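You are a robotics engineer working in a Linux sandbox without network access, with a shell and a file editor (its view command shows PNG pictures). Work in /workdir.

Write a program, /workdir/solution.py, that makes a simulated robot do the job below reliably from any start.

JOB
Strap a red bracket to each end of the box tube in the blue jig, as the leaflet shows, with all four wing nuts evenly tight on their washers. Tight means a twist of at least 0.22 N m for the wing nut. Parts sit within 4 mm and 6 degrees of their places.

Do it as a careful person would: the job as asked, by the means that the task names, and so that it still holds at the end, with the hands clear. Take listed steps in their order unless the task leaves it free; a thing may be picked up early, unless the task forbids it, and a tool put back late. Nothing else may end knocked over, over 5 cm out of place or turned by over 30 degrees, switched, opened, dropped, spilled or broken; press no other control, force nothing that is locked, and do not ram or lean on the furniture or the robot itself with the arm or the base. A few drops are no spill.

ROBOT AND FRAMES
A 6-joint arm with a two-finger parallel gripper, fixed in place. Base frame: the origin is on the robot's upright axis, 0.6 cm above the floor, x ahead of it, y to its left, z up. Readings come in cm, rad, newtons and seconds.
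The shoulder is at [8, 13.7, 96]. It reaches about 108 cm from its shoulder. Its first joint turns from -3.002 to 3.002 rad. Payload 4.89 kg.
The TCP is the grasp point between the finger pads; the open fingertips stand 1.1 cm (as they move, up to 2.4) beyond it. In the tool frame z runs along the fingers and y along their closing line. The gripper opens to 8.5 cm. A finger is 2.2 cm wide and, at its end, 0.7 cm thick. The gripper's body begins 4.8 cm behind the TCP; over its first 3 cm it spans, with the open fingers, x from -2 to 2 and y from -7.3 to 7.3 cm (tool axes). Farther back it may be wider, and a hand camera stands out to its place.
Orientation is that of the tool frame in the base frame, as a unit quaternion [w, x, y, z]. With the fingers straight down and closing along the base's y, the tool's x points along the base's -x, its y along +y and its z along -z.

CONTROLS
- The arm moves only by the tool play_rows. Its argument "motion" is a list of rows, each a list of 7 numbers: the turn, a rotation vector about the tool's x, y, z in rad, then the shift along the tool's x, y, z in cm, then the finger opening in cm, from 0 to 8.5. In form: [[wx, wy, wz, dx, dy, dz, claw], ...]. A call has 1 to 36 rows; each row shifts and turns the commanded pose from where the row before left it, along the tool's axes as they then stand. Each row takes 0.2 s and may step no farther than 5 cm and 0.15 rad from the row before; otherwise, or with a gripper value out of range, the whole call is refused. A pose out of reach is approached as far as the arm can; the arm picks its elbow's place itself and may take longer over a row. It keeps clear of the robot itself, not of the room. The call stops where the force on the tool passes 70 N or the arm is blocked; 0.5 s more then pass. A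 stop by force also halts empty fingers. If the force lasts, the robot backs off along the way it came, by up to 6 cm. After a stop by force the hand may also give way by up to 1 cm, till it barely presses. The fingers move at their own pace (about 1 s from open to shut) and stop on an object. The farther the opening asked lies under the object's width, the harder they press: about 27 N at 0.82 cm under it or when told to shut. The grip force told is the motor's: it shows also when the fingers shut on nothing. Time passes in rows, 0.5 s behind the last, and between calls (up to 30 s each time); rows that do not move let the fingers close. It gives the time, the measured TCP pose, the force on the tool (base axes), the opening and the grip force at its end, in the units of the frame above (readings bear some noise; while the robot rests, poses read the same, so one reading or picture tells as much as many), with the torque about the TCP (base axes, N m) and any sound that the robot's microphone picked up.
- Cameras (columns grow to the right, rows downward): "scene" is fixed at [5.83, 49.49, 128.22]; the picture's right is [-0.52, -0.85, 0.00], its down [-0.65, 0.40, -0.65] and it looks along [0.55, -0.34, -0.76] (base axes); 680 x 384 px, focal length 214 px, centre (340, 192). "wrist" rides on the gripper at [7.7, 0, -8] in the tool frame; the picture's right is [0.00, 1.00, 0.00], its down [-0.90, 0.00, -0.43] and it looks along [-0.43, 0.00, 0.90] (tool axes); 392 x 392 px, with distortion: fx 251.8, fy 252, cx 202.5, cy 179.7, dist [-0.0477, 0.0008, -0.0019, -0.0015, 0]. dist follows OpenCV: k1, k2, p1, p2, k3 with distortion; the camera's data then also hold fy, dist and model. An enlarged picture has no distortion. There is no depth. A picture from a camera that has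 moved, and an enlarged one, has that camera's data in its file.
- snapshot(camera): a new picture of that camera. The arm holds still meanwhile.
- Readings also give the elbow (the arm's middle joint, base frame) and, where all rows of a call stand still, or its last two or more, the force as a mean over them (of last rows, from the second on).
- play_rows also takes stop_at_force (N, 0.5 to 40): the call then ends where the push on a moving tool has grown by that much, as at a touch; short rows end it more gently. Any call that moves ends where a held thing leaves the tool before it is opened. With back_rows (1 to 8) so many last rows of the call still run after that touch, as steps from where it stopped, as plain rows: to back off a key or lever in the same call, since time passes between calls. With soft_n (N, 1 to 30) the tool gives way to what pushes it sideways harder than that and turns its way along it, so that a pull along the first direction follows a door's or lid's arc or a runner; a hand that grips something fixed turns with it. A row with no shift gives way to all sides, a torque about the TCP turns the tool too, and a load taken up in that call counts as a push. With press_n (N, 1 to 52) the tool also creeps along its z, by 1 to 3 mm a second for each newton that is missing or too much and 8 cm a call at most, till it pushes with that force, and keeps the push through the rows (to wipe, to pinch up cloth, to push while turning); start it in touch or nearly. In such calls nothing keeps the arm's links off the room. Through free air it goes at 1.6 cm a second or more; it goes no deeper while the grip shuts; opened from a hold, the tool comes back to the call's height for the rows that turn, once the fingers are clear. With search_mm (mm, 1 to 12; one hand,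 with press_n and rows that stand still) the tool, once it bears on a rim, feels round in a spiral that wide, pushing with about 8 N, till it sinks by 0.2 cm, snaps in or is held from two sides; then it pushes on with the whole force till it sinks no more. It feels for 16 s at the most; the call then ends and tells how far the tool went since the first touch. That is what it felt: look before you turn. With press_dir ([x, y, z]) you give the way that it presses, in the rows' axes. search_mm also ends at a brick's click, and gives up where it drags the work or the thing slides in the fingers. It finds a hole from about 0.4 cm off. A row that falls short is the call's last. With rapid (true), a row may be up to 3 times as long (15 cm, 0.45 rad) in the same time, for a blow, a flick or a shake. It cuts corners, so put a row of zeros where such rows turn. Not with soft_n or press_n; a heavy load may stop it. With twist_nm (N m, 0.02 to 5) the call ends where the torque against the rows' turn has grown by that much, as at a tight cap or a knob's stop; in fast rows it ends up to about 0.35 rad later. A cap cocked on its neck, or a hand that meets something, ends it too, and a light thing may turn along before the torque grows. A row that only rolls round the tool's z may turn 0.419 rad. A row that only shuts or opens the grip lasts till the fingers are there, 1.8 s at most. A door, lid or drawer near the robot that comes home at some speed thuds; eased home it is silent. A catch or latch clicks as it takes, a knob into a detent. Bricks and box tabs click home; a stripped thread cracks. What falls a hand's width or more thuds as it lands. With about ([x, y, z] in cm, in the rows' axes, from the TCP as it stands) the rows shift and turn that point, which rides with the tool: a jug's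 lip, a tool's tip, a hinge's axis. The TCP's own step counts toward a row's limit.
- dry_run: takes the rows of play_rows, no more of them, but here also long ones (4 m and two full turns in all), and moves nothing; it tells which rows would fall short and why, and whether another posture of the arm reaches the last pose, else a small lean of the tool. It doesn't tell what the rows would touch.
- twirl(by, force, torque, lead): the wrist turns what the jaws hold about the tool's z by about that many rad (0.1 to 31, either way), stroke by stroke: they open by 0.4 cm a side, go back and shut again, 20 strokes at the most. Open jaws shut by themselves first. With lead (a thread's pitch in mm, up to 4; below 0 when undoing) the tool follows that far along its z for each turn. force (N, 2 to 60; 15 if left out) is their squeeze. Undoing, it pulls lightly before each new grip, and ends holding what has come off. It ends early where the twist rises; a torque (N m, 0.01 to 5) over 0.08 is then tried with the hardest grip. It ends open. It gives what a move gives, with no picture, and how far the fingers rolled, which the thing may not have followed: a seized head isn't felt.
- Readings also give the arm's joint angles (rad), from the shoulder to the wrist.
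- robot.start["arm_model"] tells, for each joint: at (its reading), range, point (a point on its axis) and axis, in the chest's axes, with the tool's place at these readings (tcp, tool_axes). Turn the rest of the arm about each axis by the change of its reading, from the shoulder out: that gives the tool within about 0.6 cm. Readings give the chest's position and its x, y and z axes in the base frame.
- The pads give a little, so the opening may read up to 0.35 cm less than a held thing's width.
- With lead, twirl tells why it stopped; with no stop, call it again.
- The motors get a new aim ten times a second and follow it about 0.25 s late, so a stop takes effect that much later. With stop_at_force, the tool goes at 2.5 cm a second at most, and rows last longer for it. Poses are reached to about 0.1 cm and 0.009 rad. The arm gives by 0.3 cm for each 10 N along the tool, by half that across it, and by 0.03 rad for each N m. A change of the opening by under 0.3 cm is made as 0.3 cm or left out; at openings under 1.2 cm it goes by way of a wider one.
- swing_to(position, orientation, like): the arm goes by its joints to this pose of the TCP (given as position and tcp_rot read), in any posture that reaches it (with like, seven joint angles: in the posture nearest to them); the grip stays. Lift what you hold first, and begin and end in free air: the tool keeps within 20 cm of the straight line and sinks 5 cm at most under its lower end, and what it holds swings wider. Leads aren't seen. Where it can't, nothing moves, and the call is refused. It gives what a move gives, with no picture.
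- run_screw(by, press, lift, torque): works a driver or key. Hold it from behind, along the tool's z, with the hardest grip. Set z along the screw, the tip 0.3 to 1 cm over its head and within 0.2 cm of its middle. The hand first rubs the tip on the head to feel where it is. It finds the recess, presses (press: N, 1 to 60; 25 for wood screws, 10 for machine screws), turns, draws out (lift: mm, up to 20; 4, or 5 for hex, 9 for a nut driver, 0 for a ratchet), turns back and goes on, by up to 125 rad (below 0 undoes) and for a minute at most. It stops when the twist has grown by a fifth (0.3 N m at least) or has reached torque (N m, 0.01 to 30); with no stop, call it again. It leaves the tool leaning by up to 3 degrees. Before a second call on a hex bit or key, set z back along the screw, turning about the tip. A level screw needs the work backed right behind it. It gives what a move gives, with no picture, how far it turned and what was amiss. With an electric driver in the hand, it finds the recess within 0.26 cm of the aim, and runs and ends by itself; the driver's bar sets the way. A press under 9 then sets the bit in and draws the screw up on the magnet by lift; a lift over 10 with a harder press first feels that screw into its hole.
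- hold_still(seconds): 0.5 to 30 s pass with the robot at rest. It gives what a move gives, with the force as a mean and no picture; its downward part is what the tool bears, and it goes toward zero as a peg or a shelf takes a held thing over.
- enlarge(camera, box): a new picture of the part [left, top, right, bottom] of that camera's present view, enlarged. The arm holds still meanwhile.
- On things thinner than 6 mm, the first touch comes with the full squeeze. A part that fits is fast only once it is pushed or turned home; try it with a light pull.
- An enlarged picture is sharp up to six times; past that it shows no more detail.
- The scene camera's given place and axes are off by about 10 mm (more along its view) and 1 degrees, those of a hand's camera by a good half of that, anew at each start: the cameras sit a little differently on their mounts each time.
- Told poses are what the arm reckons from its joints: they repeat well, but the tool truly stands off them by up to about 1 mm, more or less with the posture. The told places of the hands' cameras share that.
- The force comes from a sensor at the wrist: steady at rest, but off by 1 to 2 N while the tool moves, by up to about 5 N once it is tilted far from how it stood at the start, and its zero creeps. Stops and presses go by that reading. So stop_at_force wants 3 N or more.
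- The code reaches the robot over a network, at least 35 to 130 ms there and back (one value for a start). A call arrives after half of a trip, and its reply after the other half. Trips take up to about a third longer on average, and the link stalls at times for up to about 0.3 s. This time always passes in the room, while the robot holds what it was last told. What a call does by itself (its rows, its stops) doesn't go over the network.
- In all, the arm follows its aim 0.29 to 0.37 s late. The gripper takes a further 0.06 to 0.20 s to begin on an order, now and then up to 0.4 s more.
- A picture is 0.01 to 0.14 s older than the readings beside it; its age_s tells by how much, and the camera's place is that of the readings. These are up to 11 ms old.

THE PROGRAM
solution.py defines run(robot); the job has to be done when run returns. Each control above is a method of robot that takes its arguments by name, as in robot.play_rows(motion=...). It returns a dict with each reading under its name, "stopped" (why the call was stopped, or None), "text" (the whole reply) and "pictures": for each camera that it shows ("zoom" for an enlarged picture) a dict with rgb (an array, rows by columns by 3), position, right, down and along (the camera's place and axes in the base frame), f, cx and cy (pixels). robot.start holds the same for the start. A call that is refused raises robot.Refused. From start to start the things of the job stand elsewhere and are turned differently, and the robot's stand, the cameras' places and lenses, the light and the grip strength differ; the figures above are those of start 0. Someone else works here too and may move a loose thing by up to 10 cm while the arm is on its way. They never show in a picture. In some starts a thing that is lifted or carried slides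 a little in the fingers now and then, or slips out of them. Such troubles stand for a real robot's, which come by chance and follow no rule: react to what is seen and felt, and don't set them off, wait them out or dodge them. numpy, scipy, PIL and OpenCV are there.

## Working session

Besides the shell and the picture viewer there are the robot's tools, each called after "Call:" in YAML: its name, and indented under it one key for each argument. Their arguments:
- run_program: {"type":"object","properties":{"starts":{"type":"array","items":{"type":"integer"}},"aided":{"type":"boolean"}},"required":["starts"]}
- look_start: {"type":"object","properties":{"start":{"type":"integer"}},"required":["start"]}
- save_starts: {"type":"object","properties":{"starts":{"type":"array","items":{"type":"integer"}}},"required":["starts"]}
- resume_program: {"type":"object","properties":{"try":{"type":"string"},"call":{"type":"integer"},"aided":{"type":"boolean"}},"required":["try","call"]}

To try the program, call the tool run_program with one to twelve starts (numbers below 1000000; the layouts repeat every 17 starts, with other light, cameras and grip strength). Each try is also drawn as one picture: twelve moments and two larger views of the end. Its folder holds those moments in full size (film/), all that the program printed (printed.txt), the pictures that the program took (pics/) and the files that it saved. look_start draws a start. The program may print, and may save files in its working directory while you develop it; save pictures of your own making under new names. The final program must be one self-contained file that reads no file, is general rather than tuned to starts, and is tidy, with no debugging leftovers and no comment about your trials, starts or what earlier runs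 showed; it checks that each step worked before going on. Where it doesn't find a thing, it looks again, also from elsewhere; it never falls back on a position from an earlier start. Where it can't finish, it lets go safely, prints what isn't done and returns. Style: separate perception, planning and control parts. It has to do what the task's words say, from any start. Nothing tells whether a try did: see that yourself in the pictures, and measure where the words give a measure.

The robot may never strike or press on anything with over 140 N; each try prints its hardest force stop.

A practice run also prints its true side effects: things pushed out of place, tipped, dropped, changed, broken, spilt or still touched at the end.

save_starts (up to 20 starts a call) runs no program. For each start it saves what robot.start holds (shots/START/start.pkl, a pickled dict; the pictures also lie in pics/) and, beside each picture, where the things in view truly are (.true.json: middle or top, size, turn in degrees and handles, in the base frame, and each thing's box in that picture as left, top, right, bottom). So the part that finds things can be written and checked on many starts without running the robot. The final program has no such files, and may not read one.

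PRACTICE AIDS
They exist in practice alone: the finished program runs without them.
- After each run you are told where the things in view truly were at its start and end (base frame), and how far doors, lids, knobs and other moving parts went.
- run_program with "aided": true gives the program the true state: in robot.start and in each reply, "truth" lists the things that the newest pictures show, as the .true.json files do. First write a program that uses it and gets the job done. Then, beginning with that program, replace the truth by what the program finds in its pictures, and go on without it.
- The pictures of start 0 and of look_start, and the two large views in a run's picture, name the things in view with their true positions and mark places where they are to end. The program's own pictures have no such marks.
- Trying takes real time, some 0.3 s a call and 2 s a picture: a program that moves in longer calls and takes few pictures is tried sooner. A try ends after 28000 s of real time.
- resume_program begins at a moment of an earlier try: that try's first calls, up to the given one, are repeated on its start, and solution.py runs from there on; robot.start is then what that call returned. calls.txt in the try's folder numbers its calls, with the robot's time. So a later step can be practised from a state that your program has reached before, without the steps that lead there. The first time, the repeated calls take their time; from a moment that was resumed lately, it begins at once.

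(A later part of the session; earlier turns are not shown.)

```bash
cd /workdir && cat src/j_job.py src/i2_handle.py
```

```text
# ======================================================================
# The job
# ======================================================================

def sight_jig(arm, eye):
    """The jig's rough pose from the fixed camera or, failing that, from the hand's as the hand turns on the spot."""
    def pictures():
        yield Picture(arm.robot.start["pictures"]["scene"])
        for turn in (0, 1.3, -2.6):
            arm.line(turned(arm.aim, EZ * turn))
            yield eye.take()

    for picture in pictures():
        T, score = fit_jig(picture, blue_patches(picture))
        if score > 0.3:
            return upright_jig(T)
    raise Impasse("the blue jig was not found")


class Job:
    """Takes the leaflet's steps in their order, and checks each of them."""

    TRIES = 24      # how often a step is taken up at most

    def __init__(self, robot, seats):
        self.seats, self.troubles, self.upset = seats, (Setback, robot.Refused, np.linalg.LinAlgError), False
        self.arm = Arm(robot)
        eye = Eye(self.arm)
        self.world = World(sight_jig(self.arm, eye))
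        self.pilot, self.planner = Pilot(self.arm, self.world), Planner(self.arm.kin, self.world)
        self.scout, self.handler = Scout(self.pilot, eye), Handler(self.pilot, eye)
        self.wrench = Wrench(self.handler)

    def do(self):
        try:
            self.prepare()
            if not self.persist(self.advance, self.TRIES * len(self.seats)):
                raise Impasse("there were too many setbacks")
            self.persist(self.inspect, 2)
        finally:
            self.persist(self.stand_back, 3)

    def persist(self, step, tries):
        """Repeats a step, clearing up after setbacks, until it tells that it is done. Tells if it came to that."""
        for _ in range(tries):
            try:
                if self.upset:
                    self.handler.recover()
                    self.upset = False
                if self.world.fallen in self.world.things:
                    self.scout.locate(self.world.fallen)
                DEV_state(self)  # DEV
                if step():
                    return True
            except self.troubles as trouble:
                print(f"Setback: {trouble}.")
                DEV("SETBACK", trouble)  # DEV
                self.upset = True
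        return False

    def prepare(self):
        if not self.persist(self.scout.get_bearings, 3):
            raise Impasse("the workplace could not be surveyed")
        passed = []
        self.persist(lambda: self.clear_nut(passed), self.TRIES)

    def clear_nut(self, passed):
        """A step towards having no loose nut on the jig, next to it or among the straps. Tells if none is left."""
        world = self.world
        zone = Boxes.join([JIG.boxes.at(world.jig).grown(2.5), *(strap.boxes for strap in world.loose(STRAP))])

        def in_the_way(nut):
            return nut in world.near(zone, 2.5) and not any(gap(nut.pose, halt)[0] < 2.5 for halt in nut.halts)

        nuts = [nut for nut in world.all(NUT) if in_the_way(nut) and passed.count(nut) < 4]
        if not nuts:
            return True
        nut = self.scout.locate(min(nuts, key=passed.count))
        passed.append(nut)
        if in_the_way(nut):
            reserved = [spot for strap in world.loose(STRAP)[:1] for spot in self.planner.free_spots(strap, 1)]
            self.shift(nut, self.planner.hop_to_stand(nut, reserved))
            self.scout.locate(nut)
        return False

    def advance(self):
        """Does the next thing that the assembly needs. Tells if it needs nothing more."""
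        seat = self.next_seat()
        if seat is None:
            return self.tighten_round()
        DEV("=====", seat.name, self.arm.reply["time_s"])  # DEV
        seat.tries += 1
        if seat.tries > self.TRIES:
            raise Impasse(f"the {seat.name} could not be put in place")
        try:
            self.fill(seat)
        finally:
            self.doubt_washer()
        return False

    def doubt_washer(self):
        """Has the washer looked at again on which the next nut is to go; that bears out all that is under it."""
        seat = next((seat for seat in self.seats if seat.part is None), None)
        if seat is not None and seat.kind is NUT:
            self.world.disturb(NUT.shape.boxes.at(self.world.jig @ seat.place), 1.0, [WASHER])

    def next_seat(self):
        """The first seat that lacks its part. Parts that later ones hold in place are not checked again."""
        for seat in reversed(self.seats):
            if not any(later.holds_down(seat) for later in self.seats):
                self.check(seat)
        return next((seat for seat in self.seats if seat.part is None), None)

    def check(self, seat):
        """Looks whether a seat still has its part, if that may have been disturbed."""
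        part = seat.part
        if part and not part.exact:
            height = part.pose[2, 3]
            if not (self.scout.examine(part, 0.8) and seat.takes(part, self.world)):
                part.fitted, part.exact, seat.part = False, False, None
            elif part.kind is NUT:
                part.pose[2, 3] = height    # the count of its turns is finer than the pictures

    def fill(self, seat):
        """A step towards having a part in this seat."""
        world = self.world
        if seat.kind not in (STRAP, TUBE) and not seat.strap(world).exact:
            self.scout.examine(seat.strap(world), 0.8)
        thing = self.fetch(seat)
        if not seat.takes(thing, world):
            for other in map(self.scout.locate, self.hindrances(thing, seat)):
                return self.shift(other, self.planner.hop_aside(other))
            hop = self.plan(thing, seat)
            if hop is None or not hop.last:
                return self.shift(thing, hop)
            self.handler.pick(thing, hop, True)
            if thing.kind is NUT:
                self.wrench.start(hop.target, seat)
            else:
                self.handler.insert(hop.target, seat)
                self.scout.examine(thing)
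        if thing.exact and seat.takes(thing, world):
            seat.part, thing.fitted = thing, True
            if thing.kind is NUT:
                self.wrench.run_down(thing)

    def fetch(self, seat):
        """A loose part for a seat, looked at closely: one that is in it already, the one last handled, or the nearest."""
        world = self.world
        loose = world.loose(seat.kind) or [self.scout.search(seat.kind)]
        if loose[0] is None:
            raise Impasse(f"no loose {seat.kind.name} was found")
        return self.scout.locate(min(loose, key=lambda thing: (
            not seat.takes(thing, world), thing is not self.handler.last, norm(thing.middle - seat.aim(world)[:3, 3]))))

    def hindrances(self, thing, seat):
        """The other loose parts that lie on a thing, or in its seat."""
        poses = [shifted(T, up * EZ) for T in (thing.pose, seat.aim(self.world)) for up in (0.3, 1.5, 4.0)]
        above = Boxes.join([thing.shape.boxes.at(T) for T in poses])
        return [other for other in self.world.near(above, 0.0) if other is not thing and not other.fitted]

    def plan(self, thing, seat):
        """The next hop of a thing on its way to a seat; None if there is none, or if such hops keep failing."""
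        planner, goals = self.planner, seat.goals(self.world)
        if len(thing.misses) % 4 == 3 and thing.kind is not WASHER:
            return None
        if thing.kind is NUT:
            return planner.next_hop(thing, goals, []) or planner.hop_to_stand(thing)
        return (planner.next_hop(thing, goals, planner.free_spots(thing, 3))
                or planner.next_hop(thing, goals, planner.free_spots(thing, 8)))

    def shift(self, thing, hop):
        """Takes a thing to a halt in the open. Without a planned hop, rough grasps and pushes take turns."""
        if hop is None:
            thing.makeshifts += 1
            hop = self.planner.rough_hop(thing)
            push = (hop is None or (thing.makeshifts % 3 == 0) == thing.kind.small) and self.planner.shove(thing)
            if push:
                return self.handler.shove(thing, *push)
        if hop is None:
            self.world.disturb(thing.boxes, 6.0, (thing.kind, *BOARDS))
            thing.misses.clear()
            raise Setback(f"there is no way to get hold of the {thing.kind.name}")
        self.handler.pick(thing, hop, False)
        self.handler.lay(hop)

    def tighten_round(self):
        """Gives each nut a little more, so that the brackets stay level. Tells if all have twice proved tight."""
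        nuts = [seat.part for seat in self.seats if seat.kind is NUT]
        for pair in (nuts[:1:-1], nuts[:2]):
            if min(nut.proofs for nut in pair) < 2:
                for nut in pair:
                    self.wrench.tighten(nut)
        self.wrench.leave()
        return min(nut.proofs for nut in nuts) >= 2

    def inspect(self):
        """Looks whether the brackets, and with them all that they clamp, have kept their places under the tightening."""
        for seat in self.seats:
            if seat.kind is BRACKET and seat.part:
                seat.part.exact = False
                self.check(seat)
        return True

    def stand_back(self):
        """Puts down what the hand may still hold, and takes it clear of the work."""
        self.handler.recover()
        return self.scout.view(self.world.jig[:3, 3], (36, 44), (70, 55), (0, 40, -40))


def shortcomings(seats):
    """What is left undone, in words."""
    return ([f"the {seat.name} is not in its place" for seat in seats if seat.part is None]
            + [f"the {seat.name} is not tight" for seat in seats if seat.kind is NUT and seat.part and seat.part.proofs < 2])


def run(robot):
    seats = leaflet_seats()
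    try:
        Job(robot, seats).do()
    except Exception as trouble:
        print(f"Stopped: {trouble}.")
        DEV(__import__("traceback").format_exc())  # DEV
    undone = shortcomings(seats)
    print(f"Not done: {'; '.join(undone)}." if undone else "Both brackets are strapped on, and all four wing nuts are tight.")
class Handler:
    """Picks things up and puts them down."""

    def __init__(self, pilot, eye):
        self.pilot, self.eye, self.arm, self.world = pilot, eye, pilot.arm, pilot.world
        self.last = None        # the thing taken last
        self.origin = None      # the tool's pose as it took that thing
        self.width = 0.0        # the fingers' opening on that thing

    def _opening_for(self, tool, width, thing):
        """How far the fingers may open around a thing without meeting anything else."""
        others = self.world.obstacles(thing)[1:]
        least = min(0.2, finger_boxes(width + Grasps.PLAY).at(tool).clearance(others) - 0.01)
        return next(min(8.5, width + play) for play in (1.8, 1.4, 1.0, 0.75, Grasps.PLAY)
                    if finger_boxes(width + play).at(tool).clearance(others) > least)

    def _standoff(self, tool, opening):
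        """A pose from which the open hand can go straight to the tool pose."""
        space = Space(self.arm.kin, self.world.obstacles(), opening)
        return shifted(tool, 5 * space.way_out(tool, -tool[:3, 2], unit(EZ - tool[:3, 1] * tool[2, 1])))

    def pick(self, thing, hop, exactly):
        """Takes a thing and lifts it. With exactly, it has to sit in the fingers as planned."""
        arm, tool = self.arm, thing.pose @ hop.grasp
        opening = self._opening_for(tool, hop.width, thing)
        thing.misses.append(tool)
        if not self.pilot.travel(self._standoff(tool, opening)):
            arm.grip(opening)
            if not self.pilot.travel(self._standoff(tool, opening)):
                raise Setback(f"no clear way to the {thing.kind.name}")
        self.world.disturb(thing.boxes, 0.6)
        if len(thing.misses) == 1 and not self._still_there(thing):
            raise Setback(f"the {thing.kind.name} does not seem to be where it was")
        arm.grip(opening)
        low = finger_boxes(hop.width).at(tool).lowest() - self.world.floor(thing.middle, thing) < 0.2
        self.world.disturb(thing.boxes, 0.6, BOARDS if low else ())
        tool = self._reach_round(thing, tool, low)
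        self._squeeze(thing, hop.width, low, hop.rough or (thing.kind is NUT and not exactly))
        DEV("gripped", arm.opening, "of", hop.width, arm.squeeze, "F", arm.force, "off", (inv(tool) @ arm.pose)[:3, 3])  # DEV
        if gap(arm.pose, tool)[0] > 0.7 or not self._has_got(thing, hop.width, low, exactly):
            arm.grip(opening)
            raise Setback(f"the fingers did not get the {thing.kind.name}")
        off = (inv(tool) @ arm.pose)[:3, 3] * (1, 0, 1)
        self.pilot.held, self.pilot.hold = thing, shifted(inv(hop.grasp), -off)
        self.last, self.origin, self.width = thing, arm.pose, arm.opening
        if (hop.tips and self._tip_up(thing)) or self._lift(hop.sag):
            raise Setback(f"the {thing.kind.name} could not be lifted")
        self.check_hold(exactly)

    def _has_got(self, thing, width, low, exactly):
        """Whether the opening tells of a sound grip. A washer that is taken off the floor stays in only by two flats."""
        opening = self.arm.opening
        if thing.kind is WASHER and low and width > 2 and len(thing.misses) < 9:
            return abs(opening - WASHER_FLATS) < 0.028
        return opening > self.arm.claw + 0.12 and (not exactly or -0.2 - 0.15 * thing.kind.round < opening - width < 0.14)

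    def _lift(self, sag):
        """Lifts the held thing, aslant if something hangs over the hand. Tells if something got in the way."""
        arm = self.arm
        way = self.pilot.space().way_out(arm.aim, EZ, -arm.aim[:3, 2])
        return arm.feel(shifted(arm.aim, 1.4 * way), 25, 0.0) or bool(arm.line(shifted(arm.aim, (2.6 + sag) * way), 1.5))

    def _squeeze(self, thing, width, low, gently):
        """Shuts the fingers on a thing; step by step, and no harder than needed, where it could spring out."""
        arm, start, steps = self.arm, self.arm.pose, np.arange(width + 0.22, -0.32, -0.32)
        if gently:
            for asked in steps:
                arm.grip(asked)
                held = arm.squeeze > 14 and arm.opening > asked + (0.2 if thing.kind.small else 0.6)
                if held or gap(arm.pose, start)[0] > 0.8:
                    return
        elif thing.kind is WASHER or (low and width > 2):
            for asked in steps[:4]:
                arm.grip(asked)
        if thing.kind is not WASHER:
            arm.grip(0)

    def _tip_up(self, thing):
        """Turns the held thing upright where it lies. Tells if something got in the way."""
        arm, hold = self.arm, self.pilot.hold
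        poses = thing.kind.tipped_up(arm.pose @ hold, eased(16))
        stopped = arm.play([T @ inv(hold) for T in poses], stop_at_force=25)
        self.origin = arm.pose
        return bool(stopped)

    def _still_there(self, thing):
        picture, screens = self.eye.frame(apply(thing.pose, thing.shape.corners)), self.world.obstacles(thing)[1:]
        T, score = fit(thing.shape, thing.pose, [picture], NEAR, FLAT, screens)
        DEV_fit("last look", thing, T, score, [picture], self.world)  # DEV
        hidden = picture.edges(thing.shape, thing.pose, screens)[1].sum() < 20
        across = norm(np.cross(apply(T, thing.shape.middle) - thing.middle, unit(thing.middle - picture.eye)))
        return hidden or (score > (0.9 if thing.kind.small else 0.72) * thing.kind.sure and across < 0.26)

    def _reach_round(self, thing, tool, low):
        """Brings the open fingers round a thing; if it lies low, they feel for the floor. Gives the pose taken.

        On a washer they have to scrape along the floor.
        """
        arm = self.arm
        if low:
            height = finger_boxes(arm.claw).at(tool).lowest() - self.world.floor(thing.middle, thing)
            touched = arm.feel(shifted(tool, 0.3 * EZ), slow=0.1) or arm.feel(shifted(tool, -(height + 0.3) * EZ), 3.0, 1.0)
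            short = (arm.pose[2, 3] - tool[2, 3] + height) * touched
            DEV("touch floor", touched, short, "height", height)  # DEV
            if short < 0.2 or short < height + 0.1:
                tool = shifted(tool, short * (short < 0.2) * EZ)
                arm.line(shifted(tool, -0.08 * (thing.kind is WASHER) * EZ))
                return tool
        elif not arm.feel(tool) or gap(arm.pose, tool)[0] < 0.15:
            return tool
        raise Setback(f"the fingers met something on their way round the {thing.kind.name}")

    def shove(self, thing, tool, stroke, shift):
        """Pushes a thing along with the shut fingertips."""
        arm = self.arm
        thing.shoves.append((thing.middle, unit(shift)))
        arm.grip(0)
        if not self.pilot.travel(shifted(tool, 4 * EZ)):
            raise Setback(f"no clear way to the {thing.kind.name}")
        self.world.disturb(thing.boxes, 1.5, PARTS + BOARDS)
        if arm.feel(tool) and gap(arm.pose, tool)[0] > 0.15:
            raise Setback(f"the fingers met something on their way behind the {thing.kind.name}")
        arm.feel(shifted(tool, stroke), 12.0, 0.0)
        thing.pose = shifted(thing.pose, shift * min(1.0, gap(arm.pose, tool)[0] / norm(stroke)))
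        arm.line(shifted(arm.aim, -0.4 * unit(stroke)))
        arm.line(shifted(arm.aim, 5 * EZ), 1.5)

    def holding(self):
        return self.arm.opening > max(self.arm.claw + 0.12, 0.3 * self.width)

    def check_hold(self, exactly):
        """Makes sure that the thing is still held. With exactly, looks how it sits: it may have slid or swung."""
        thing, arm = self.pilot.held, self.arm
        if not self.holding():
            raise Setback(f"the {thing.kind.name} slipped out of the fingers")
        if exactly:
            picture = self.eye.frame(apply(arm.pose @ self.pilot.hold, thing.shape.corners), 0.9)
            pinch = picture.tool @ pose(None, EZ * (fingertip(arm.opening) - 0.4))
            thing.pose = picture.tool @ self.pilot.hold
            T, score = fit_in_hand(thing, picture, pinch)
            DEV_fit("in hand", thing, T, score, [picture], self.world, pinch)  # DEV
            DEV("weight", arm.force[2], arm.squeeze)  # DEV
            if score < 0.9 * thing.kind.sure:
                raise Setback(f"the {thing.kind.name} does not sit in the fingers as it should")
            thing.pose, self.pilot.hold = T, inv(picture.tool) @ T

    def bring(self, target, height, exactly):
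        """Carries the held thing to that height over a target pose."""
        arm, pilot, over = self.arm, self.pilot, shifted(target, height * EZ)
        tool = over @ inv(pilot.hold)
        if not any(pilot.travel(shifted(tool, above * EZ)) for above in (0, 2, 4)):
            raise Setback(f"no clear way for the {pilot.held.kind.name}")
        for _ in range(3):
            self.check_hold(exactly)
            tool = over @ inv(pilot.hold)
            if Space(arm.kin, self.world.obstacles(pilot.held), arm.opening).clearance(tool) < 0.1:
                raise Setback(f"the {pilot.held.kind.name} has swung too far in the fingers")
            shift, turn = gap(arm.aim, tool)
            if exactly or shift > 0.5:
                arm.settle(tool)
            if shift < 0.5 and turn < 0.06:
                break

    def offers(self, play):
        """Offsets with which to offer a part to its seat; its place is least sure across the closing line."""
        along = unit(self.arm.pose[:3, 1] * (1, 1, 0))
        steps = ((0, 0), (1, 0), (-1, 0), (0, 0.9), (0, -0.9), (2, 0), (-2, 0), (3, 0), (-3, 0))
        return [play * (a * np.cross(along, EZ) + b * along) for a, b in steps]

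    def lower(self, target, force, beyond, slow):
        """Lowers the held thing until it bears on something; gives its height over the target then."""
        self.arm.feel(shifted(target, -beyond * EZ) @ inv(self.pilot.hold), force, slow)
        height = (self.arm.pose @ self.pilot.hold)[2, 3] - target[2, 3]
        DEV("height", height, "lateral", ((self.arm.pose @ self.pilot.hold)[:3, 3] - target[:3, 3]) @ self.world.jig[:3, :2], "F", self.arm.force, self.arm.torque, self.arm.opening)  # DEV
        if not self.holding():
            raise Setback(f"the {self.pilot.held.kind.name} was pushed out of the fingers")
        return height

    def lay(self, hop):
        """Puts the held thing down in the open. A nut is not pressed on the bench, as it could spring from the fingers."""
        thing = self.pilot.held
        beyond = 0.0 if thing.kind is NUT else 1.5
        self.bring(hop.target, 2.5 + hop.sag, False)
        self.arm.feel(shifted(hop.target, -beyond * EZ) @ inv(self.pilot.hold), 4.0, beyond + 0.8)
        thing.misses.clear()
        thing.halts.append(hop.target)
        self.release()

    def insert(self, target, seat):
        """Lowers the held thing into its seat and lets go."""
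        self.bring(target, seat.entry, True)
        height = None
        for offset in self.offers(seat.play):
            if height is not None:
                height = max(height, 0.6) + 0.5
                self.arm.line(shifted(target, offset + height * EZ) @ inv(self.pilot.hold))
                self.check_hold(True)
                self.arm.settle(shifted(target, offset + height * EZ) @ inv(self.pilot.hold))
            beyond = 0.0 if seat.drop else 0.4 + Arm.GIVE * seat.push
            height = self.lower(shifted(target, offset), seat.push, beyond, seat.entry)
            if (height < 0.22 and self._is_level(target)) if seat.drop else height < 0.4:
                return self.release()
        raise Setback(f"the {seat.name} would not go into its place")

    def _is_level(self, target):
        """Whether the held thing has come down evenly; one that has met a bolt's tip swings in the fingers."""
        self.check_hold(True)
        thing = self.pilot.held
        corners = apply(thing.pose, thing.shape.corners)
        return corners[:, 2].max() - apply(target, thing.shape.corners)[:, 2].max() < 0.28 + 0.04 * thing.shape.radius

    def release(self):
        """Lets go and draws the hand back."""
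        thing, arm = self.pilot.held, self.arm
        thing.pose, self.pilot.held = arm.pose @ self.pilot.hold, None
        self.world.disturb(thing.boxes, 0.4)
        arm.grip(self._opening_for(arm.pose, arm.opening + 0.1, thing))
        self.withdraw()

    def withdraw(self):
        self.arm.line(self._standoff(self.arm.pose, self.arm.opening), 1.5)

    def recover(self):
        """After a setback: puts back what the hand holds, notes what it has lost, and gets it clear."""
        arm, pilot, thing = self.arm, self.pilot, self.pilot.held
        arm.rest(1.0)
        arm.aim = arm.pose
        self.world.disturb(hand_boxes(arm.opening).at(arm.pose), 1.5)
        if thing is not None and self.holding():
            if gap(arm.pose, self.origin)[0] > 2:
                arm.line(shifted(arm.aim, 2 * EZ), 1.0)
                pilot.travel(shifted(self.origin, 3 * EZ))
            arm.feel(shifted(arm.aim, EZ * (self.world.bench - arm.aim[2, 3])), 5.0, 50)
            self.release()
        elif thing is not None:
            pilot.held = None
            self.world.note_fall(thing, arm.pose @ pilot.hold)
        for _ in range(3):
            if pilot.space().clearance(arm.aim) < 1:
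                self.withdraw()
```

```bash
cd /workdir && cat src/h_arm.py src/i3_wrench.py src/g1_route.py
```

```text
# ======================================================================
# Control: the arm and the hand's camera
# ======================================================================

class Setback(Exception):
    """A step did not work out; it may be tried anew."""


class Impasse(Exception):
    """The job cannot go on."""


class Arm:
    """Moves the tool to poses given in the base frame, and keeps the latest readings."""

    GIVE = 0.03     # cm that the arm yields along the tool for each newton

    def __init__(self, robot):
        self.robot = robot
        self.kin = Kinematics(robot.start)
        self._take(robot.start)
        self.aim, self.claw = self.pose, min(self.opening, 8.5)

    def _take(self, reply):
        w, x, y, z = reply["tcp_rot"]
        self.pose = pose(Rotation.from_quat([x, y, z, w]).as_matrix(), reply["position"])
        self.force, self.torque = np.array(reply["wrist_force"], float), np.array(reply["torque"], float)
        self.opening, self.squeeze = reply["opening"], reply["finger_force"]
        self.stopped, self.text = reply["stopped"], reply["text"]
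        self.reply = reply  # DEV

    def play(self, poses, **options):
        """Leads the tool through the poses, a row each. Gives why it stopped early, or None."""
        for first in range(0, len(poses), 36):
            part = [self.aim, *poses[first:first + 36]]
            steps = [inv(a) @ b for a, b in itertools.pairwise(part)]
            rows = np.array([[*rotvec(D[:3, :3]), *D[:3, 3], self.claw] for D in steps])
            rapid = not options and np.linalg.norm(rows[:, :3], axis=1).max() > 0.148
            self._take(self.robot.play_rows(motion=rows.round(6).tolist(), **({"rapid": True} if rapid else options)))
            self.aim = part[-1]
            if self.stopped or "out of reach" in self.text:
                self.aim = self.pose
                break
            if "press_n" in options:
                crept = apply(inv(self.aim), self.pose[:3, 3]) * ((1, 1, 1) if "search_mm" in options else EZ)
                self.aim = self.aim @ pose(None, crept - EZ * self.GIVE * (self.force @ self.aim[:3, 2]))
        return self.stopped

    def follow(self, poses):
        """Goes along a route that should be free."""
        if self.play(poses) or gap(self.pose, poses[-1])[0] > 1.5:
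            self.aim = self.pose
            raise Setback(f"a move was cut short ({self.stopped})")
        self.aim = blend(self.aim, self.pose, 0.5)

    def line(self, T, step=2.5, **options):
        shift, turn = gap(self.aim, T)
        return self.play([blend(self.aim, T, s) for s in eased(max(shift / step, turn / 0.1))], **options)

    def settle(self, T):
        """Goes to a pose close by, and makes up for what the first move leaves."""
        self.line(T)
        for _ in range(2):
            shift, turn = gap(T, self.pose)
            if shift > 0.07 or turn > 0.008:
                self.aim = self.pose
                self.line(T)

    def feel(self, T, force=4.0, slow=0.7):
        """Goes straight to T, the last of the way slowly, unless it touches something first. Tells if it did.

        A jolt can pass for a touch, so only a stop that comes twice at the same place counts.
        """
        start, last = self.aim, -1.0
        length = gap(start, T)[0]
        for _ in range(6):
            done = (self.aim - start)[:3, 3] @ unit((T - start)[:3, 3])
            if done < last + 0.06:
                break
            marks, last = [done], done
            while marks[-1] < length - 1e-6:
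                brisk = len(marks) > (4 if done else 1) and marks[-1] + 0.4 < length - slow
                marks.append(min(length, marks[-1] + (0.4 if brisk else 0.12)))
            if len(marks) < 2 or not self.play([blend(start, T, m / length) for m in marks[1:]], stop_at_force=force):
                return False
        return True

    def grip(self, opening):
        self.claw = float(np.clip(opening, 0, 8.5))
        self.play([self.aim] * 2)

    def rest(self, seconds=0.5):
        self._take(self.robot.hold_still(seconds=seconds))


class Eye:
    """The camera on the hand."""

    def __init__(self, arm):
        self.arm = arm
        shot = arm.robot.snapshot(camera="wrist")["pictures"]["wrist"]
        self.whole = Picture(shot)
        self.told_mount = inv(arm.pose) @ self.whole.told
        self.correction = np.eye(4)

    @property
    def mount(self):
        return self.told_mount @ self.correction

    def take(self, middle=None, half=185.0):
        """A picture of the square around a pixel of the whole view."""
        half = float(np.clip(half, 33, 185))
        u, v = np.clip(self.whole.size / 2 if middle is None else middle, half, self.whole.size - half).tolist()
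        box = [int(u - half), int(v - half), int(u + half), int(v + half)]
        picture = Picture(self.arm.robot.enlarge(camera="wrist", box=box)["pictures"]["zoom"], self.correction)
        picture.tool = picture.told @ inv(self.told_mount)
        opening = self.arm.opening
        picture.hand = Boxes.join([finger_boxes(opening).grown(0.08), knuckle_boxes(opening).grown(0.1)]).at(picture.tool)
        DEV_picture(picture, self)  # DEV
        return picture

    def frame(self, points, border=1.0):
        """A picture that just holds these points with a border (cm) around them."""
        self.whole.camera = self.arm.pose @ self.mount
        uv = np.clip(self.whole.project(points), 0, self.whole.size)
        half = np.ptp(uv, axis=0).max() / 2 + border * self.whole.pixels_per_cm(points.mean(0))
        return self.take((uv.min(0) + uv.max(0)) / 2, half)


class Wrench:
    """Threads wing nuts on and tightens them, with the fingers on the hub between the wings."""

    WIDE = 5.2              # an opening that clears the wings
    ROLL = 2.9              # how far the wrist is rolled either way
    AHEAD = math.pi / 8     # the pads sit this far round the hub, with their edges close behind the wings
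    WIND_UP = 0.17          # rad that the grip yields for each N m
    TIGHT = (0.36, 0.65)    # the twists (N m) between which all nuts are to end

    def __init__(self, handler):
        self.handler, self.pilot, self.arm, self.world = handler, handler.pilot, handler.arm, handler.world

    def _roll(self, tool):
        return self.arm.kin.inverse(tool, strict=False)[5]

    def slack(self, nut):
        """The turn that a nut has left to go down to its washer, by the count of its turns."""
        return (nut.pose[2, 3] - self.world.jig[2, 3] - BRACKET_TOP - WASHER_HEIGHT) / LEAD

    def start(self, tip, seat):
        """Sets the held nut on the tip of a bolt and turns it, pressing lightly, until its thread has caught."""
        arm, pilot, nut = self.arm, self.pilot, self.pilot.held
        tip = turned(tip, EZ * (self._roll(tip @ inv(pilot.hold)) + self.ROLL - 0.3))
        for offset in self.handler.offers(seat.play):
            self.handler.bring(shifted(tip, offset), seat.entry, True)
            if abs(self.handler.lower(shifted(tip, offset), seat.push, 0.5, 1.0)) < 0.4:
                sunk = self._first_turn()
                if sunk is not None:
                    nut.pose = pose(frame_zx(EZ, (arm.pose @ pilot.hold)[:3, 0]), tip[:3, 3] - sunk * EZ)
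                    pilot.held, nut.exact, nut.twist, nut.proofs = None, True, 0.0, 0
                    return arm.grip(self.WIDE)
            arm.line(shifted(arm.aim, 0.8 * EZ), 0.5)
        raise Setback(f"the {seat.name} did not catch its thread")

    def _first_turn(self):
        """Gives how far the held nut has gone down its thread in its first turn; None if it is still free.

        Where the sinking leaves a doubt, a pull tells. It has to be light, as the work lies loose in the jig.
        """
        arm = self.arm
        centre, before = (arm.pose @ self.pilot.hold)[:3, 3], self._roll(arm.pose)
        jammed = arm.play([turned(arm.aim, -EZ * 0.145 * k, centre) for k in range(1, 37)], press_n=5, twist_nm=0.2)
        self.handler.check_hold(False)
        angle, sunk = self._roll(arm.pose) - before, centre[2] - (arm.pose @ self.pilot.hold)[2, 3]
        DEV("first stroke: sunk", sunk, "h", (arm.pose @ self.pilot.hold)[2, 3] - self.world.jig[2, 3], "F", arm.force, arm.torque, "angle", angle)  # DEV
        if jammed:
            arm.play([turned(arm.aim, EZ * (angle + 0.3) * s, centre) for s in eased((angle + 0.3) / 0.14)], press_n=2)
        elif sunk > 0.7 * LEAD * angle:
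            return LEAD * angle
        seated = arm.pose
        arm.line(seated)
        if not arm.feel(shifted(seated, 0.6 * EZ), 3.0):
            return None
        arm.line(seated)
        return 0.0 if jammed else max(sunk, 0.0)

    def _grasp(self, nut):
        """Shuts the fingers on a nut's hub, with the wrist rolled back as far as the wings allow.

        Gives what the sensor read for the twist while the fingers were still open.
        """
        arm = self.arm
        place = nut.pose[:3, 3] + EZ * (0.42 + fingertip(HUB))
        tool = min((pose(frame_zx(-EZ, s * nut.pose[:3, 0]) @ rot(EZ * self.AHEAD), place) for s in (1, -1)),
                   key=lambda T: (self._roll(T) + self.ROLL) % (2 * math.pi))
        if arm.claw != self.WIDE:
            arm.grip(self.WIDE)
        if gap(arm.pose, tool)[0] < 1:
            back = self._roll(arm.aim) - self._roll(tool)
            arm.play([tool @ pose(rot(EZ * back * (1 - s))) for s in eased(abs(back) / 0.4)] + [tool])
        else:
            self.leave()
            if not self.pilot.travel(shifted(tool, 3 * EZ)) or arm.feel(tool, 6.0, 0.0):
                raise Setback("the fingers did not get round a wing nut")
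        zero = arm.torque[2]
        arm.grip(0)
        DEV("hub", arm.opening, "F", arm.force, arm.torque, "off", (inv(tool) @ arm.pose)[:3, 3], "roll", self._roll(arm.pose))  # DEV
        if abs(arm.opening - HUB) > 0.25:
            arm.grip(self.WIDE)
            raise Setback("a wing nut is not on its bolt as it should be")
        return zero

    def _turn(self, nut, angle, step, **options):
        """Turns the nut in the fingers clockwise, and keeps count."""
        arm = self.arm
        before, count = self._roll(arm.pose), math.ceil(abs(angle) / step)
        arm.play([arm.aim @ pose(rot(EZ * angle * k / count)) for k in (*range(1, count + 1), count, count)], **options)
        done = self._roll(arm.pose) - before
        self._count(nut, done)
        DEV("turned", done, "slack", self.slack(nut), "F", arm.force, arm.torque, arm.opening)  # DEV

    @staticmethod
    def _count(nut, angle):
        nut.pose = shifted(turned(nut.pose, -EZ * angle), -EZ * LEAD * angle)

    def run_down(self, nut):
        """Runs a nut down until it is just short of its washer, or gets stiff."""
        stiff = False
        while self.slack(nut) > 1.6 and not stiff:
            self._grasp(nut)
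            press = {"press_n": 4} if nut.pose[2, 3] - self.world.jig[2, 3] > THREAD_TOP - 0.09 else {}
            self._turn(nut, min(self.slack(nut) - 0.9, self.ROLL - self._roll(self.arm.aim)), 0.3, twist_nm=0.2, **press)
            stiff = bool(self.arm.stopped)
            self.arm.grip(self.WIDE)
        self.leave()

    def tighten(self, nut):
        """Gives a nut its next share of the tightening, in small steps, or eases it if it is too tight."""
        arm, (least, most) = self.arm, self.TIGHT
        if self.slack(nut) < -25:
            raise Impasse("a wing nut turns without getting tight")
        self.run_down(nut)
        zero, before = self._grasp(nut), self.slack(nut)
        share = float(np.clip(before - 0.2, 0.7, 1.4))
        for _ in range(8):
            left = share - before + self.slack(nut)
            self._turn(nut, min(left, float(np.clip(0.8 * (least + 0.1 - nut.twist), 0.08, 0.36))), 0.06)
            nut.twist = arm.torque[2] - zero
            if nut.twist > least or share - before + self.slack(nut) < 0.05:
                break
        nut.proofs = nut.proofs + 1 if least < nut.twist < most and self.slack(nut) < 5 else 0
        DEV("TIGHT", apply(inv(self.world.jig), nut.pose[:3, 3])[:2].round(), nut.twist, "slack", self.slack(nut) + self.WIND_UP * nut.twist)  # DEV
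        if nut.twist > most:
            self._turn(nut, max(-0.45, -self.ROLL - 0.1 - self._roll(arm.aim)), 0.06)
            nut.twist = least
        self._count(nut, -self.WIND_UP * (arm.torque[2] - zero))
        arm.grip(self.WIDE)

    def leave(self):
        """Lifts the open fingers off whatever nut they are round."""
        if self.pilot.space().clearance(self.arm.aim) < 1:
            self.arm.line(shifted(self.arm.aim, 3.5 * EZ), 1.5)


def eased(steps):
    """Shares of the way, row by row, for a move that is so many full steps long."""
    count = math.ceil(steps + 1.0) if steps > 0.3 else 1
    k = np.arange(count)
    speed = np.minimum(1, (np.minimum(k, k[::-1]) + 1) / 2)
    return np.cumsum(speed) / speed.sum()


class Space:
    """The free room for the arm, with its fingers at some opening and perhaps a load (boxes in the tool frame)."""

    def __init__(self, kinematics, obstacles, opening, load=None):
        self.kin, self.obstacles = kinematics, obstacles
        self.front = Boxes.join([hand_boxes(opening)] + ([] if load is None else [load]))

    def clearance(self, T, most=2.0):
        """The least gap to the obstacles with the tool at T, or -inf if T is out of reach."""
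        q = self.kin.inverse(T)
        if q is None:
            return -math.inf
        return Boxes.join([self.front.at(T), self.kin.boxes(q)]).clearance(self.obstacles, most)

    def way_out(self, T, first, last):
        """A direction in which the tool can leave T, as near to the first as may be; failing that, the least cramped."""
        enough = min(0.2, self.clearance(T) - 0.03)
        ways = [unit((1 - share) * first + share * last) for share in (0.0, 0.3, 0.6, 1.0)]
        return max(ways, key=lambda way: min(enough, *(self.clearance(shifted(T, 0.5 * k * way)) for k in range(1, 11))))

    def leg(self, A, B, step):
        """Poses from A to B: straight for the TCP, while the wrist turns the way its joints allow."""
        qa, qb = self.kin.inverse(A, strict=False), self.kin.inverse(B, strict=False)

        def along(s):
            return pose(self.kin.forward(qa + s * (qb - qa))[:3, :3], (1 - s) * A[:3, 3] + s * B[:3, 3])

        marks = [along(s)[:3, :3] for s in np.linspace(0, 1, 7)]
        turn = 6 * max(norm(rotvec(a.T @ b) * (1, 1, 0.5)) for a, b in itertools.pairwise(marks))
        return [along(s) for s in eased(max(gap(A, B)[0] / step, turn / (0.032 * step)))]

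    def route(self, A, B, step, cruise, berth):
        """Poses along a clear way from A to B, or None.

        Away from its ends it keeps above the height cruise, and gives all things that berth.
        """
        ends = [(T, max(-1.0, self.clearance(T)) - 0.1, self.front.at(T).lowest()) for T in (A, B)]

        def clear(T):
            needed = min(berth, *(room + 0.15 * gap(T, end)[0] for end, room, _ in ends))
            level = min(cruise, *(low - 2 + 0.5 * norm((T - end)[:2, 3]) for end, _, low in ends))
            return (self.front.at(T).lowest() > level and self.clearance(T) >= needed) or np.dot(gap(T, A), (1, 10)) < 0.5

        def raised(T, level, inward):
            return shifted(T, EZ * max(0.0, level - T[2, 3]) - inward * unit((T[:3, 3] - self.kin.base) * (1, 1, 0)))

        def hanging(T):
            q = self.kin.inverse(T, strict=False)
            return pose(self.kin.forward([*q[:3], q[1] + q[2], math.pi / 2, q[5]])[:3, :3], T[:3, 3])

        top = max(A[2, 3], B[2, 3])
        arches = [[raised(A, top + up, a), raised(B, top + up, b)] for up in (0, 4, 9, 16, 26)
                  for a, b in ((0, 0), (3, 3), (0, 12), (12, 0), (12, 12), (25, 25))]
        for way in [[], *arches, *([a, hanging(a), hanging(b), b] for a, b in arches)]:
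            poses = []
            for a, b in itertools.pairwise([A, *way, B]):
                leg = self.leg(a, b, step) if max(gap(a, b)) > 1e-3 else []
                if not all(map(clear, leg[::-1])):
                    break
                poses += leg
            else:
                if all(clear(blend(a, b, 0.5)) for a, b in itertools.pairwise([A, *poses])):
                    return poses or [B]
        return None

    def viewpoints(self, mount, target, distances, elevations, azimuths, start):
        """Clear tool poses that aim the camera at the target, those nearest to start first."""
        q0, found = self.kin.inverse(start, strict=False), []
        for rank, (distance, elevation) in enumerate(itertools.product(distances, elevations)):
            for turn in azimuths:
                way = heading(turn) * math.cos(elevation) - EZ * math.sin(elevation)
                T = pose(frame_zx(way, np.cross(EZ, heading(turn))), target - distance * way) @ inv(mount)
                if self.clearance(T) > 1.5:
                    found.append((0.5 * rank + np.abs(self.kin.inverse(T) - q0) @ (1, 1, 1, 1, 1, 0.5), T))
        return [T for _, T in sorted(found, key=lambda entry: entry[0])]
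```

```bash
cd /workdir && grep -v -E "play_rows|enlarge" runs/049_start17009/calls.txt | head -80; ls runs/049_start17009/pics | head -8; ls dev; cat runs/049_start17009/pics/$(ls runs/049_start17009/pics | grep json | sed -n 10p)
```

```text
1 0.1 s snapshot
148 254.6 s hold_still
208 370.7 s hold_still
698 1272.7 s hold_still
749 1361.7 s hold_still
807 1540.7 s hold_still
1036 2132.2 s hold_still
000_scene.json
000_scene.png
000_wrist.json
000_wrist.png
001_wrist.json
001_wrist.png
003_zoom.json
003_zoom.png
brief.py
devhooks.py
ends.py
falls.py
full.py
lib.py
log3.pkl
m_cal.py
m_jig.py
m_parts.py
mkstate.py
mont.py
nutlost.py
nutstat.py
p.py
resume.py
show.py
showlog.py
state.py
t_a.py
t_b.py
t_far.py
t_hand.py
t_leaf.py
t_nuts.py
t_plan.py
t_reach.py
t_scan.py
t_scene.py
t_skew.py
t_skew2.py
t_stuck.py
t_wash.py
t_weak.py
tight.py
tile.py
truthw.py
x1.py
x10.py
x11.py
x12.py
x13.py
x14.py
x2.py
x3.py
x4.py
x5.py
x6.py
x7.py
x8.py
x9.py
xbase.py
{"position": [43.5, 66.06, 96.7], "right": [-0.8228, 0.5682, 0.0012], "down": [0.5674, 0.8215, 0.0562], "along": [0.031, 0.047, -0.9984], "f": 249.1, "cx": 202.1, "cy": 176.4, "age_s": 0.022}
```

```bash
cd /workdir && sed -n 695,812p runs/049_start17009/calls.txt | tr '\n' ';'; echo; cat dev/mont.py dev/tile.py dev/full.py dev/resume.py | head -90; ls runs/049_start17009/pics | grep png | awk -F_ '$1>=690 && $1<=812' | tr '\n' ' '
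```

```text
695 1267.3 s enlarge;696 1271.0 s play_rows;697 1271.1 s enlarge;698 1272.7 s hold_still;699 1274.8 s play_rows;700 1274.9 s enlarge;701 1278.1 s play_rows;702 1278.2 s enlarge;703 1282.4 s play_rows;704 1282.5 s enlarge;705 1284.6 s play_rows;706 1284.7 s enlarge;707 1287.9 s play_rows;708 1288.0 s enlarge;709 1290.3 s play_rows;710 1290.4 s enlarge;711 1294.2 s play_rows;712 1294.3 s enlarge;713 1295.9 s play_rows;714 1299.5 s play_rows;715 1301.5 s play_rows;716 1302.8 s play_rows;717 1303.7 s play_rows;718 1305.2 s play_rows;719 1306.4 s play_rows;720 1307.7 s play_rows;721 1309.5 s play_rows;722 1310.8 s play_rows;723 1316.4 s play_rows;724 1319.9 s play_rows;725 1321.7 s play_rows;726 1323.4 s play_rows;727 1324.9 s play_rows;728 1328.4 s play_rows;729 1328.5 s enlarge;730 1330.8 s play_rows;731 1330.9 s enlarge;732 1334.3 s play_rows;733 1334.4 s enlarge;734 1337.1 s play_rows;735 1337.2 s enlarge;736 1340.4 s play_rows;737 1340.5 s enlarge;738 1342.8 s play_rows;739 1342.9 s enlarge;740 1346.6 s play_rows;741 1346.7 s enlarge;742 1348.7 s play_rows;743 1353.2 s play_rows;744 1355.1 s play_rows;745 1356.8 s play_rows;746 1358.2 s play_rows;747 1358.3 s enlarge;748 1360.1 s play_rows;749 1361.7 s hold_still;750 1364.1 s play_rows;751 1365.8 s play_rows;752 1365.9 s enlarge;753 1369.1 s play_rows;754 1369.2 s enlarge;755 1371.6 s play_rows;756 1371.6 s enlarge;757 1375.3 s play_rows;758 1375.4 s enlarge;759 1377.8 s play_rows;760 1377.9 s enlarge;761 1381.4 s play_rows;762 1381.5 s enlarge;763 1400.3 s play_rows;764 1400.4 s enlarge;765 1403.0 s play_rows;766 1403.1 s enlarge;767 1405.0 s play_rows;768 1405.1 s enlarge;769 1407.5 s play_rows;770 1407.6 s enlarge;771 1409.5 s play_rows;772 1409.6 s enlarge;773 1411.8 s play_rows;774 1411.9 s enlarge;775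 1413.8 s play_rows;776 1413.9 s enlarge;777 1448.3 s play_rows;778 1448.4 s enlarge;779 1451.2 s play_rows;780 1451.3 s enlarge;781 1453.4 s play_rows;782 1453.5 s enlarge;783 1461.5 s play_rows;784 1461.6 s enlarge;785 1463.9 s play_rows;786 1464.0 s enlarge;787 1468.6 s play_rows;788 1468.7 s enlarge;789 1481.8 s play_rows;790 1481.9 s enlarge;791 1485.0 s play_rows;792 1485.1 s enlarge;793 1487.5 s play_rows;794 1487.6 s enlarge;795 1501.0 s play_rows;796 1501.1 s enlarge;797 1503.7 s play_rows;798 1503.8 s enlarge;799 1507.0 s play_rows;800 1507.0 s enlarge;801 1520.5 s play_rows;802 1520.6 s enlarge;803 1523.8 s play_rows;804 1523.9 s enlarge;805 1528.0 s play_rows;806 1528.1 s enlarge;807 1540.7 s hold_still;808 1543.3 s play_rows;809 1543.4 s enlarge;810 1545.8 s play_rows;811 1545.9 s enlarge;812 1548.7 s play_rows;
import pickle,cv2,numpy as np,json
ims=[];ws=[]
for s in range(17):
    d=pickle.load(open(f'shots/{s}/start.pkl','rb'))
    im=d['pictures']['scene']['rgb'][:,:,::-1].copy(); cv2.putText(im,str(s),(10,30),0,1,(0,255,255),2); ims.append(im)
    w=d['pictures']['wrist']['rgb'][:,:,::-1].copy(); cv2.putText(w,str(s),(10,30),0,1,(0,255,255),2); ws.append(w)
    print(s,d['position'],d['tcp_rot'],d['pictures']['scene']['position'],d['pictures']['scene']['f'],d['pictures']['wrist']['f'],im.shape,w.shape)
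    T={}
    for c in ('scene','wrist'):
        for t in json.load(open(f'shots/{s}/pics/000_{c}.true.json'))['things']:
            T[(t['name'],tuple(t['centre']))]=t
    print('   ','; '.join(f"{t['name'].split()[-1]} {t['centre']} {t['yaw']:.0f}/{t['tilt']}" for k,t in sorted(T.items()) if 'picket' not in t['name']))
ims.append(ims[0]*0)
cv2.imwrite('v/m1.png',np.vstack([np.hstack(ims[i:i+3]) for i in range(0,9,3)]))
cv2.imwrite('v/m2.png',np.vstack([np.hstack(ims[i:i+3]) for i in range(9,18,3)]))
import sys,cv2,numpy as np
# tile.py out ncols scale files...
out,n,sc=sys.argv[1],int(sys.argv[2]),float(sys.argv[3])
ims=[]
for f in sys.argv[4:]:
    im=cv2.imread(f); im=cv2.resize(im,None,fx=sc,fy=sc,interpolation=cv2.INTER_CUBIC if sc>1 else cv2.INTER_AREA)
    cv2.putText(im,f.split('/')[-1][:-4],(4,14),0,0.5,(0,255,255),1); ims.append(im)
H=max(i.shape[0] for i in ims);W=max(i.shape[1] for i in ims)
ims=[np.pad(i,((0,H-i.shape[0]),(0,W-i.shape[1]),(0,0))) for i in ims]
while len(ims)%n: ims.append(ims[0]*0)
cv2.imwrite(out,np.vstack([np.hstack(ims[i:i+n]) for i in range(0,len(ims),n)]))
DEV_plain=run
def run(robot): DEV_run(DEV_plain,robot)
def DEV_resume(robot):
    global sight_jig
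    sight_jig=lambda a,e: DEVSTATE['jig']
    DEVLOG['base']=DEVSTATE['call']
    job=Job(robot,leaflet_seats()); job.scout.eye.correction=DEVSTATE['D']; W=job.world; W.surveyed=True
    job.arm.claw=DEVSTATE['claw']; job.arm.aim=DEVSTATE['aim']
    K={k.name:k for k in list(globals().values()) if isinstance(k,Kind)}
    W.things=[Thing(K[n],T) for n,T in DEVSTATE['world']]
    for t,(e,f,m) in zip(W.things,DEVSTATE['flags']): t.exact,t.fitted,t.misses=e,f,m
    for s,k in zip(job.seats,DEVSTATE['seats']): s.part=None if k is None else W.things[k]
    def prep():
        passed=[]
        if not any(s.part for s in job.seats): job.persist(lambda: job.clear_nut(passed),16)
    job.prepare=prep
    return job
def body(robot): DEV_resume(robot).do()
def run(robot): DEV_run(body,robot)
690_zoom.png 692_zoom.png 694_zoom.png 696_zoom.png 698_zoom.png 705_zoom.png 707_zoom.png 740_zoom.png 742_zoom.png 744_zoom.png 746_zoom.png 748_zoom.png 750_zoom.png 752_zoom.png 755_zoom.png 757_zoom.png 759_zoom.png 761_zoom.png 763_zoom.png 765_zoom.png 767_zoom.png 785_zoom.png 787_zoom.png 789_zoom.png 791_zoom.png 793_zoom.png 795_zoom.png 797_zoom.png 803_zoom.png 808_zoom.png 811_zoom.png 
```

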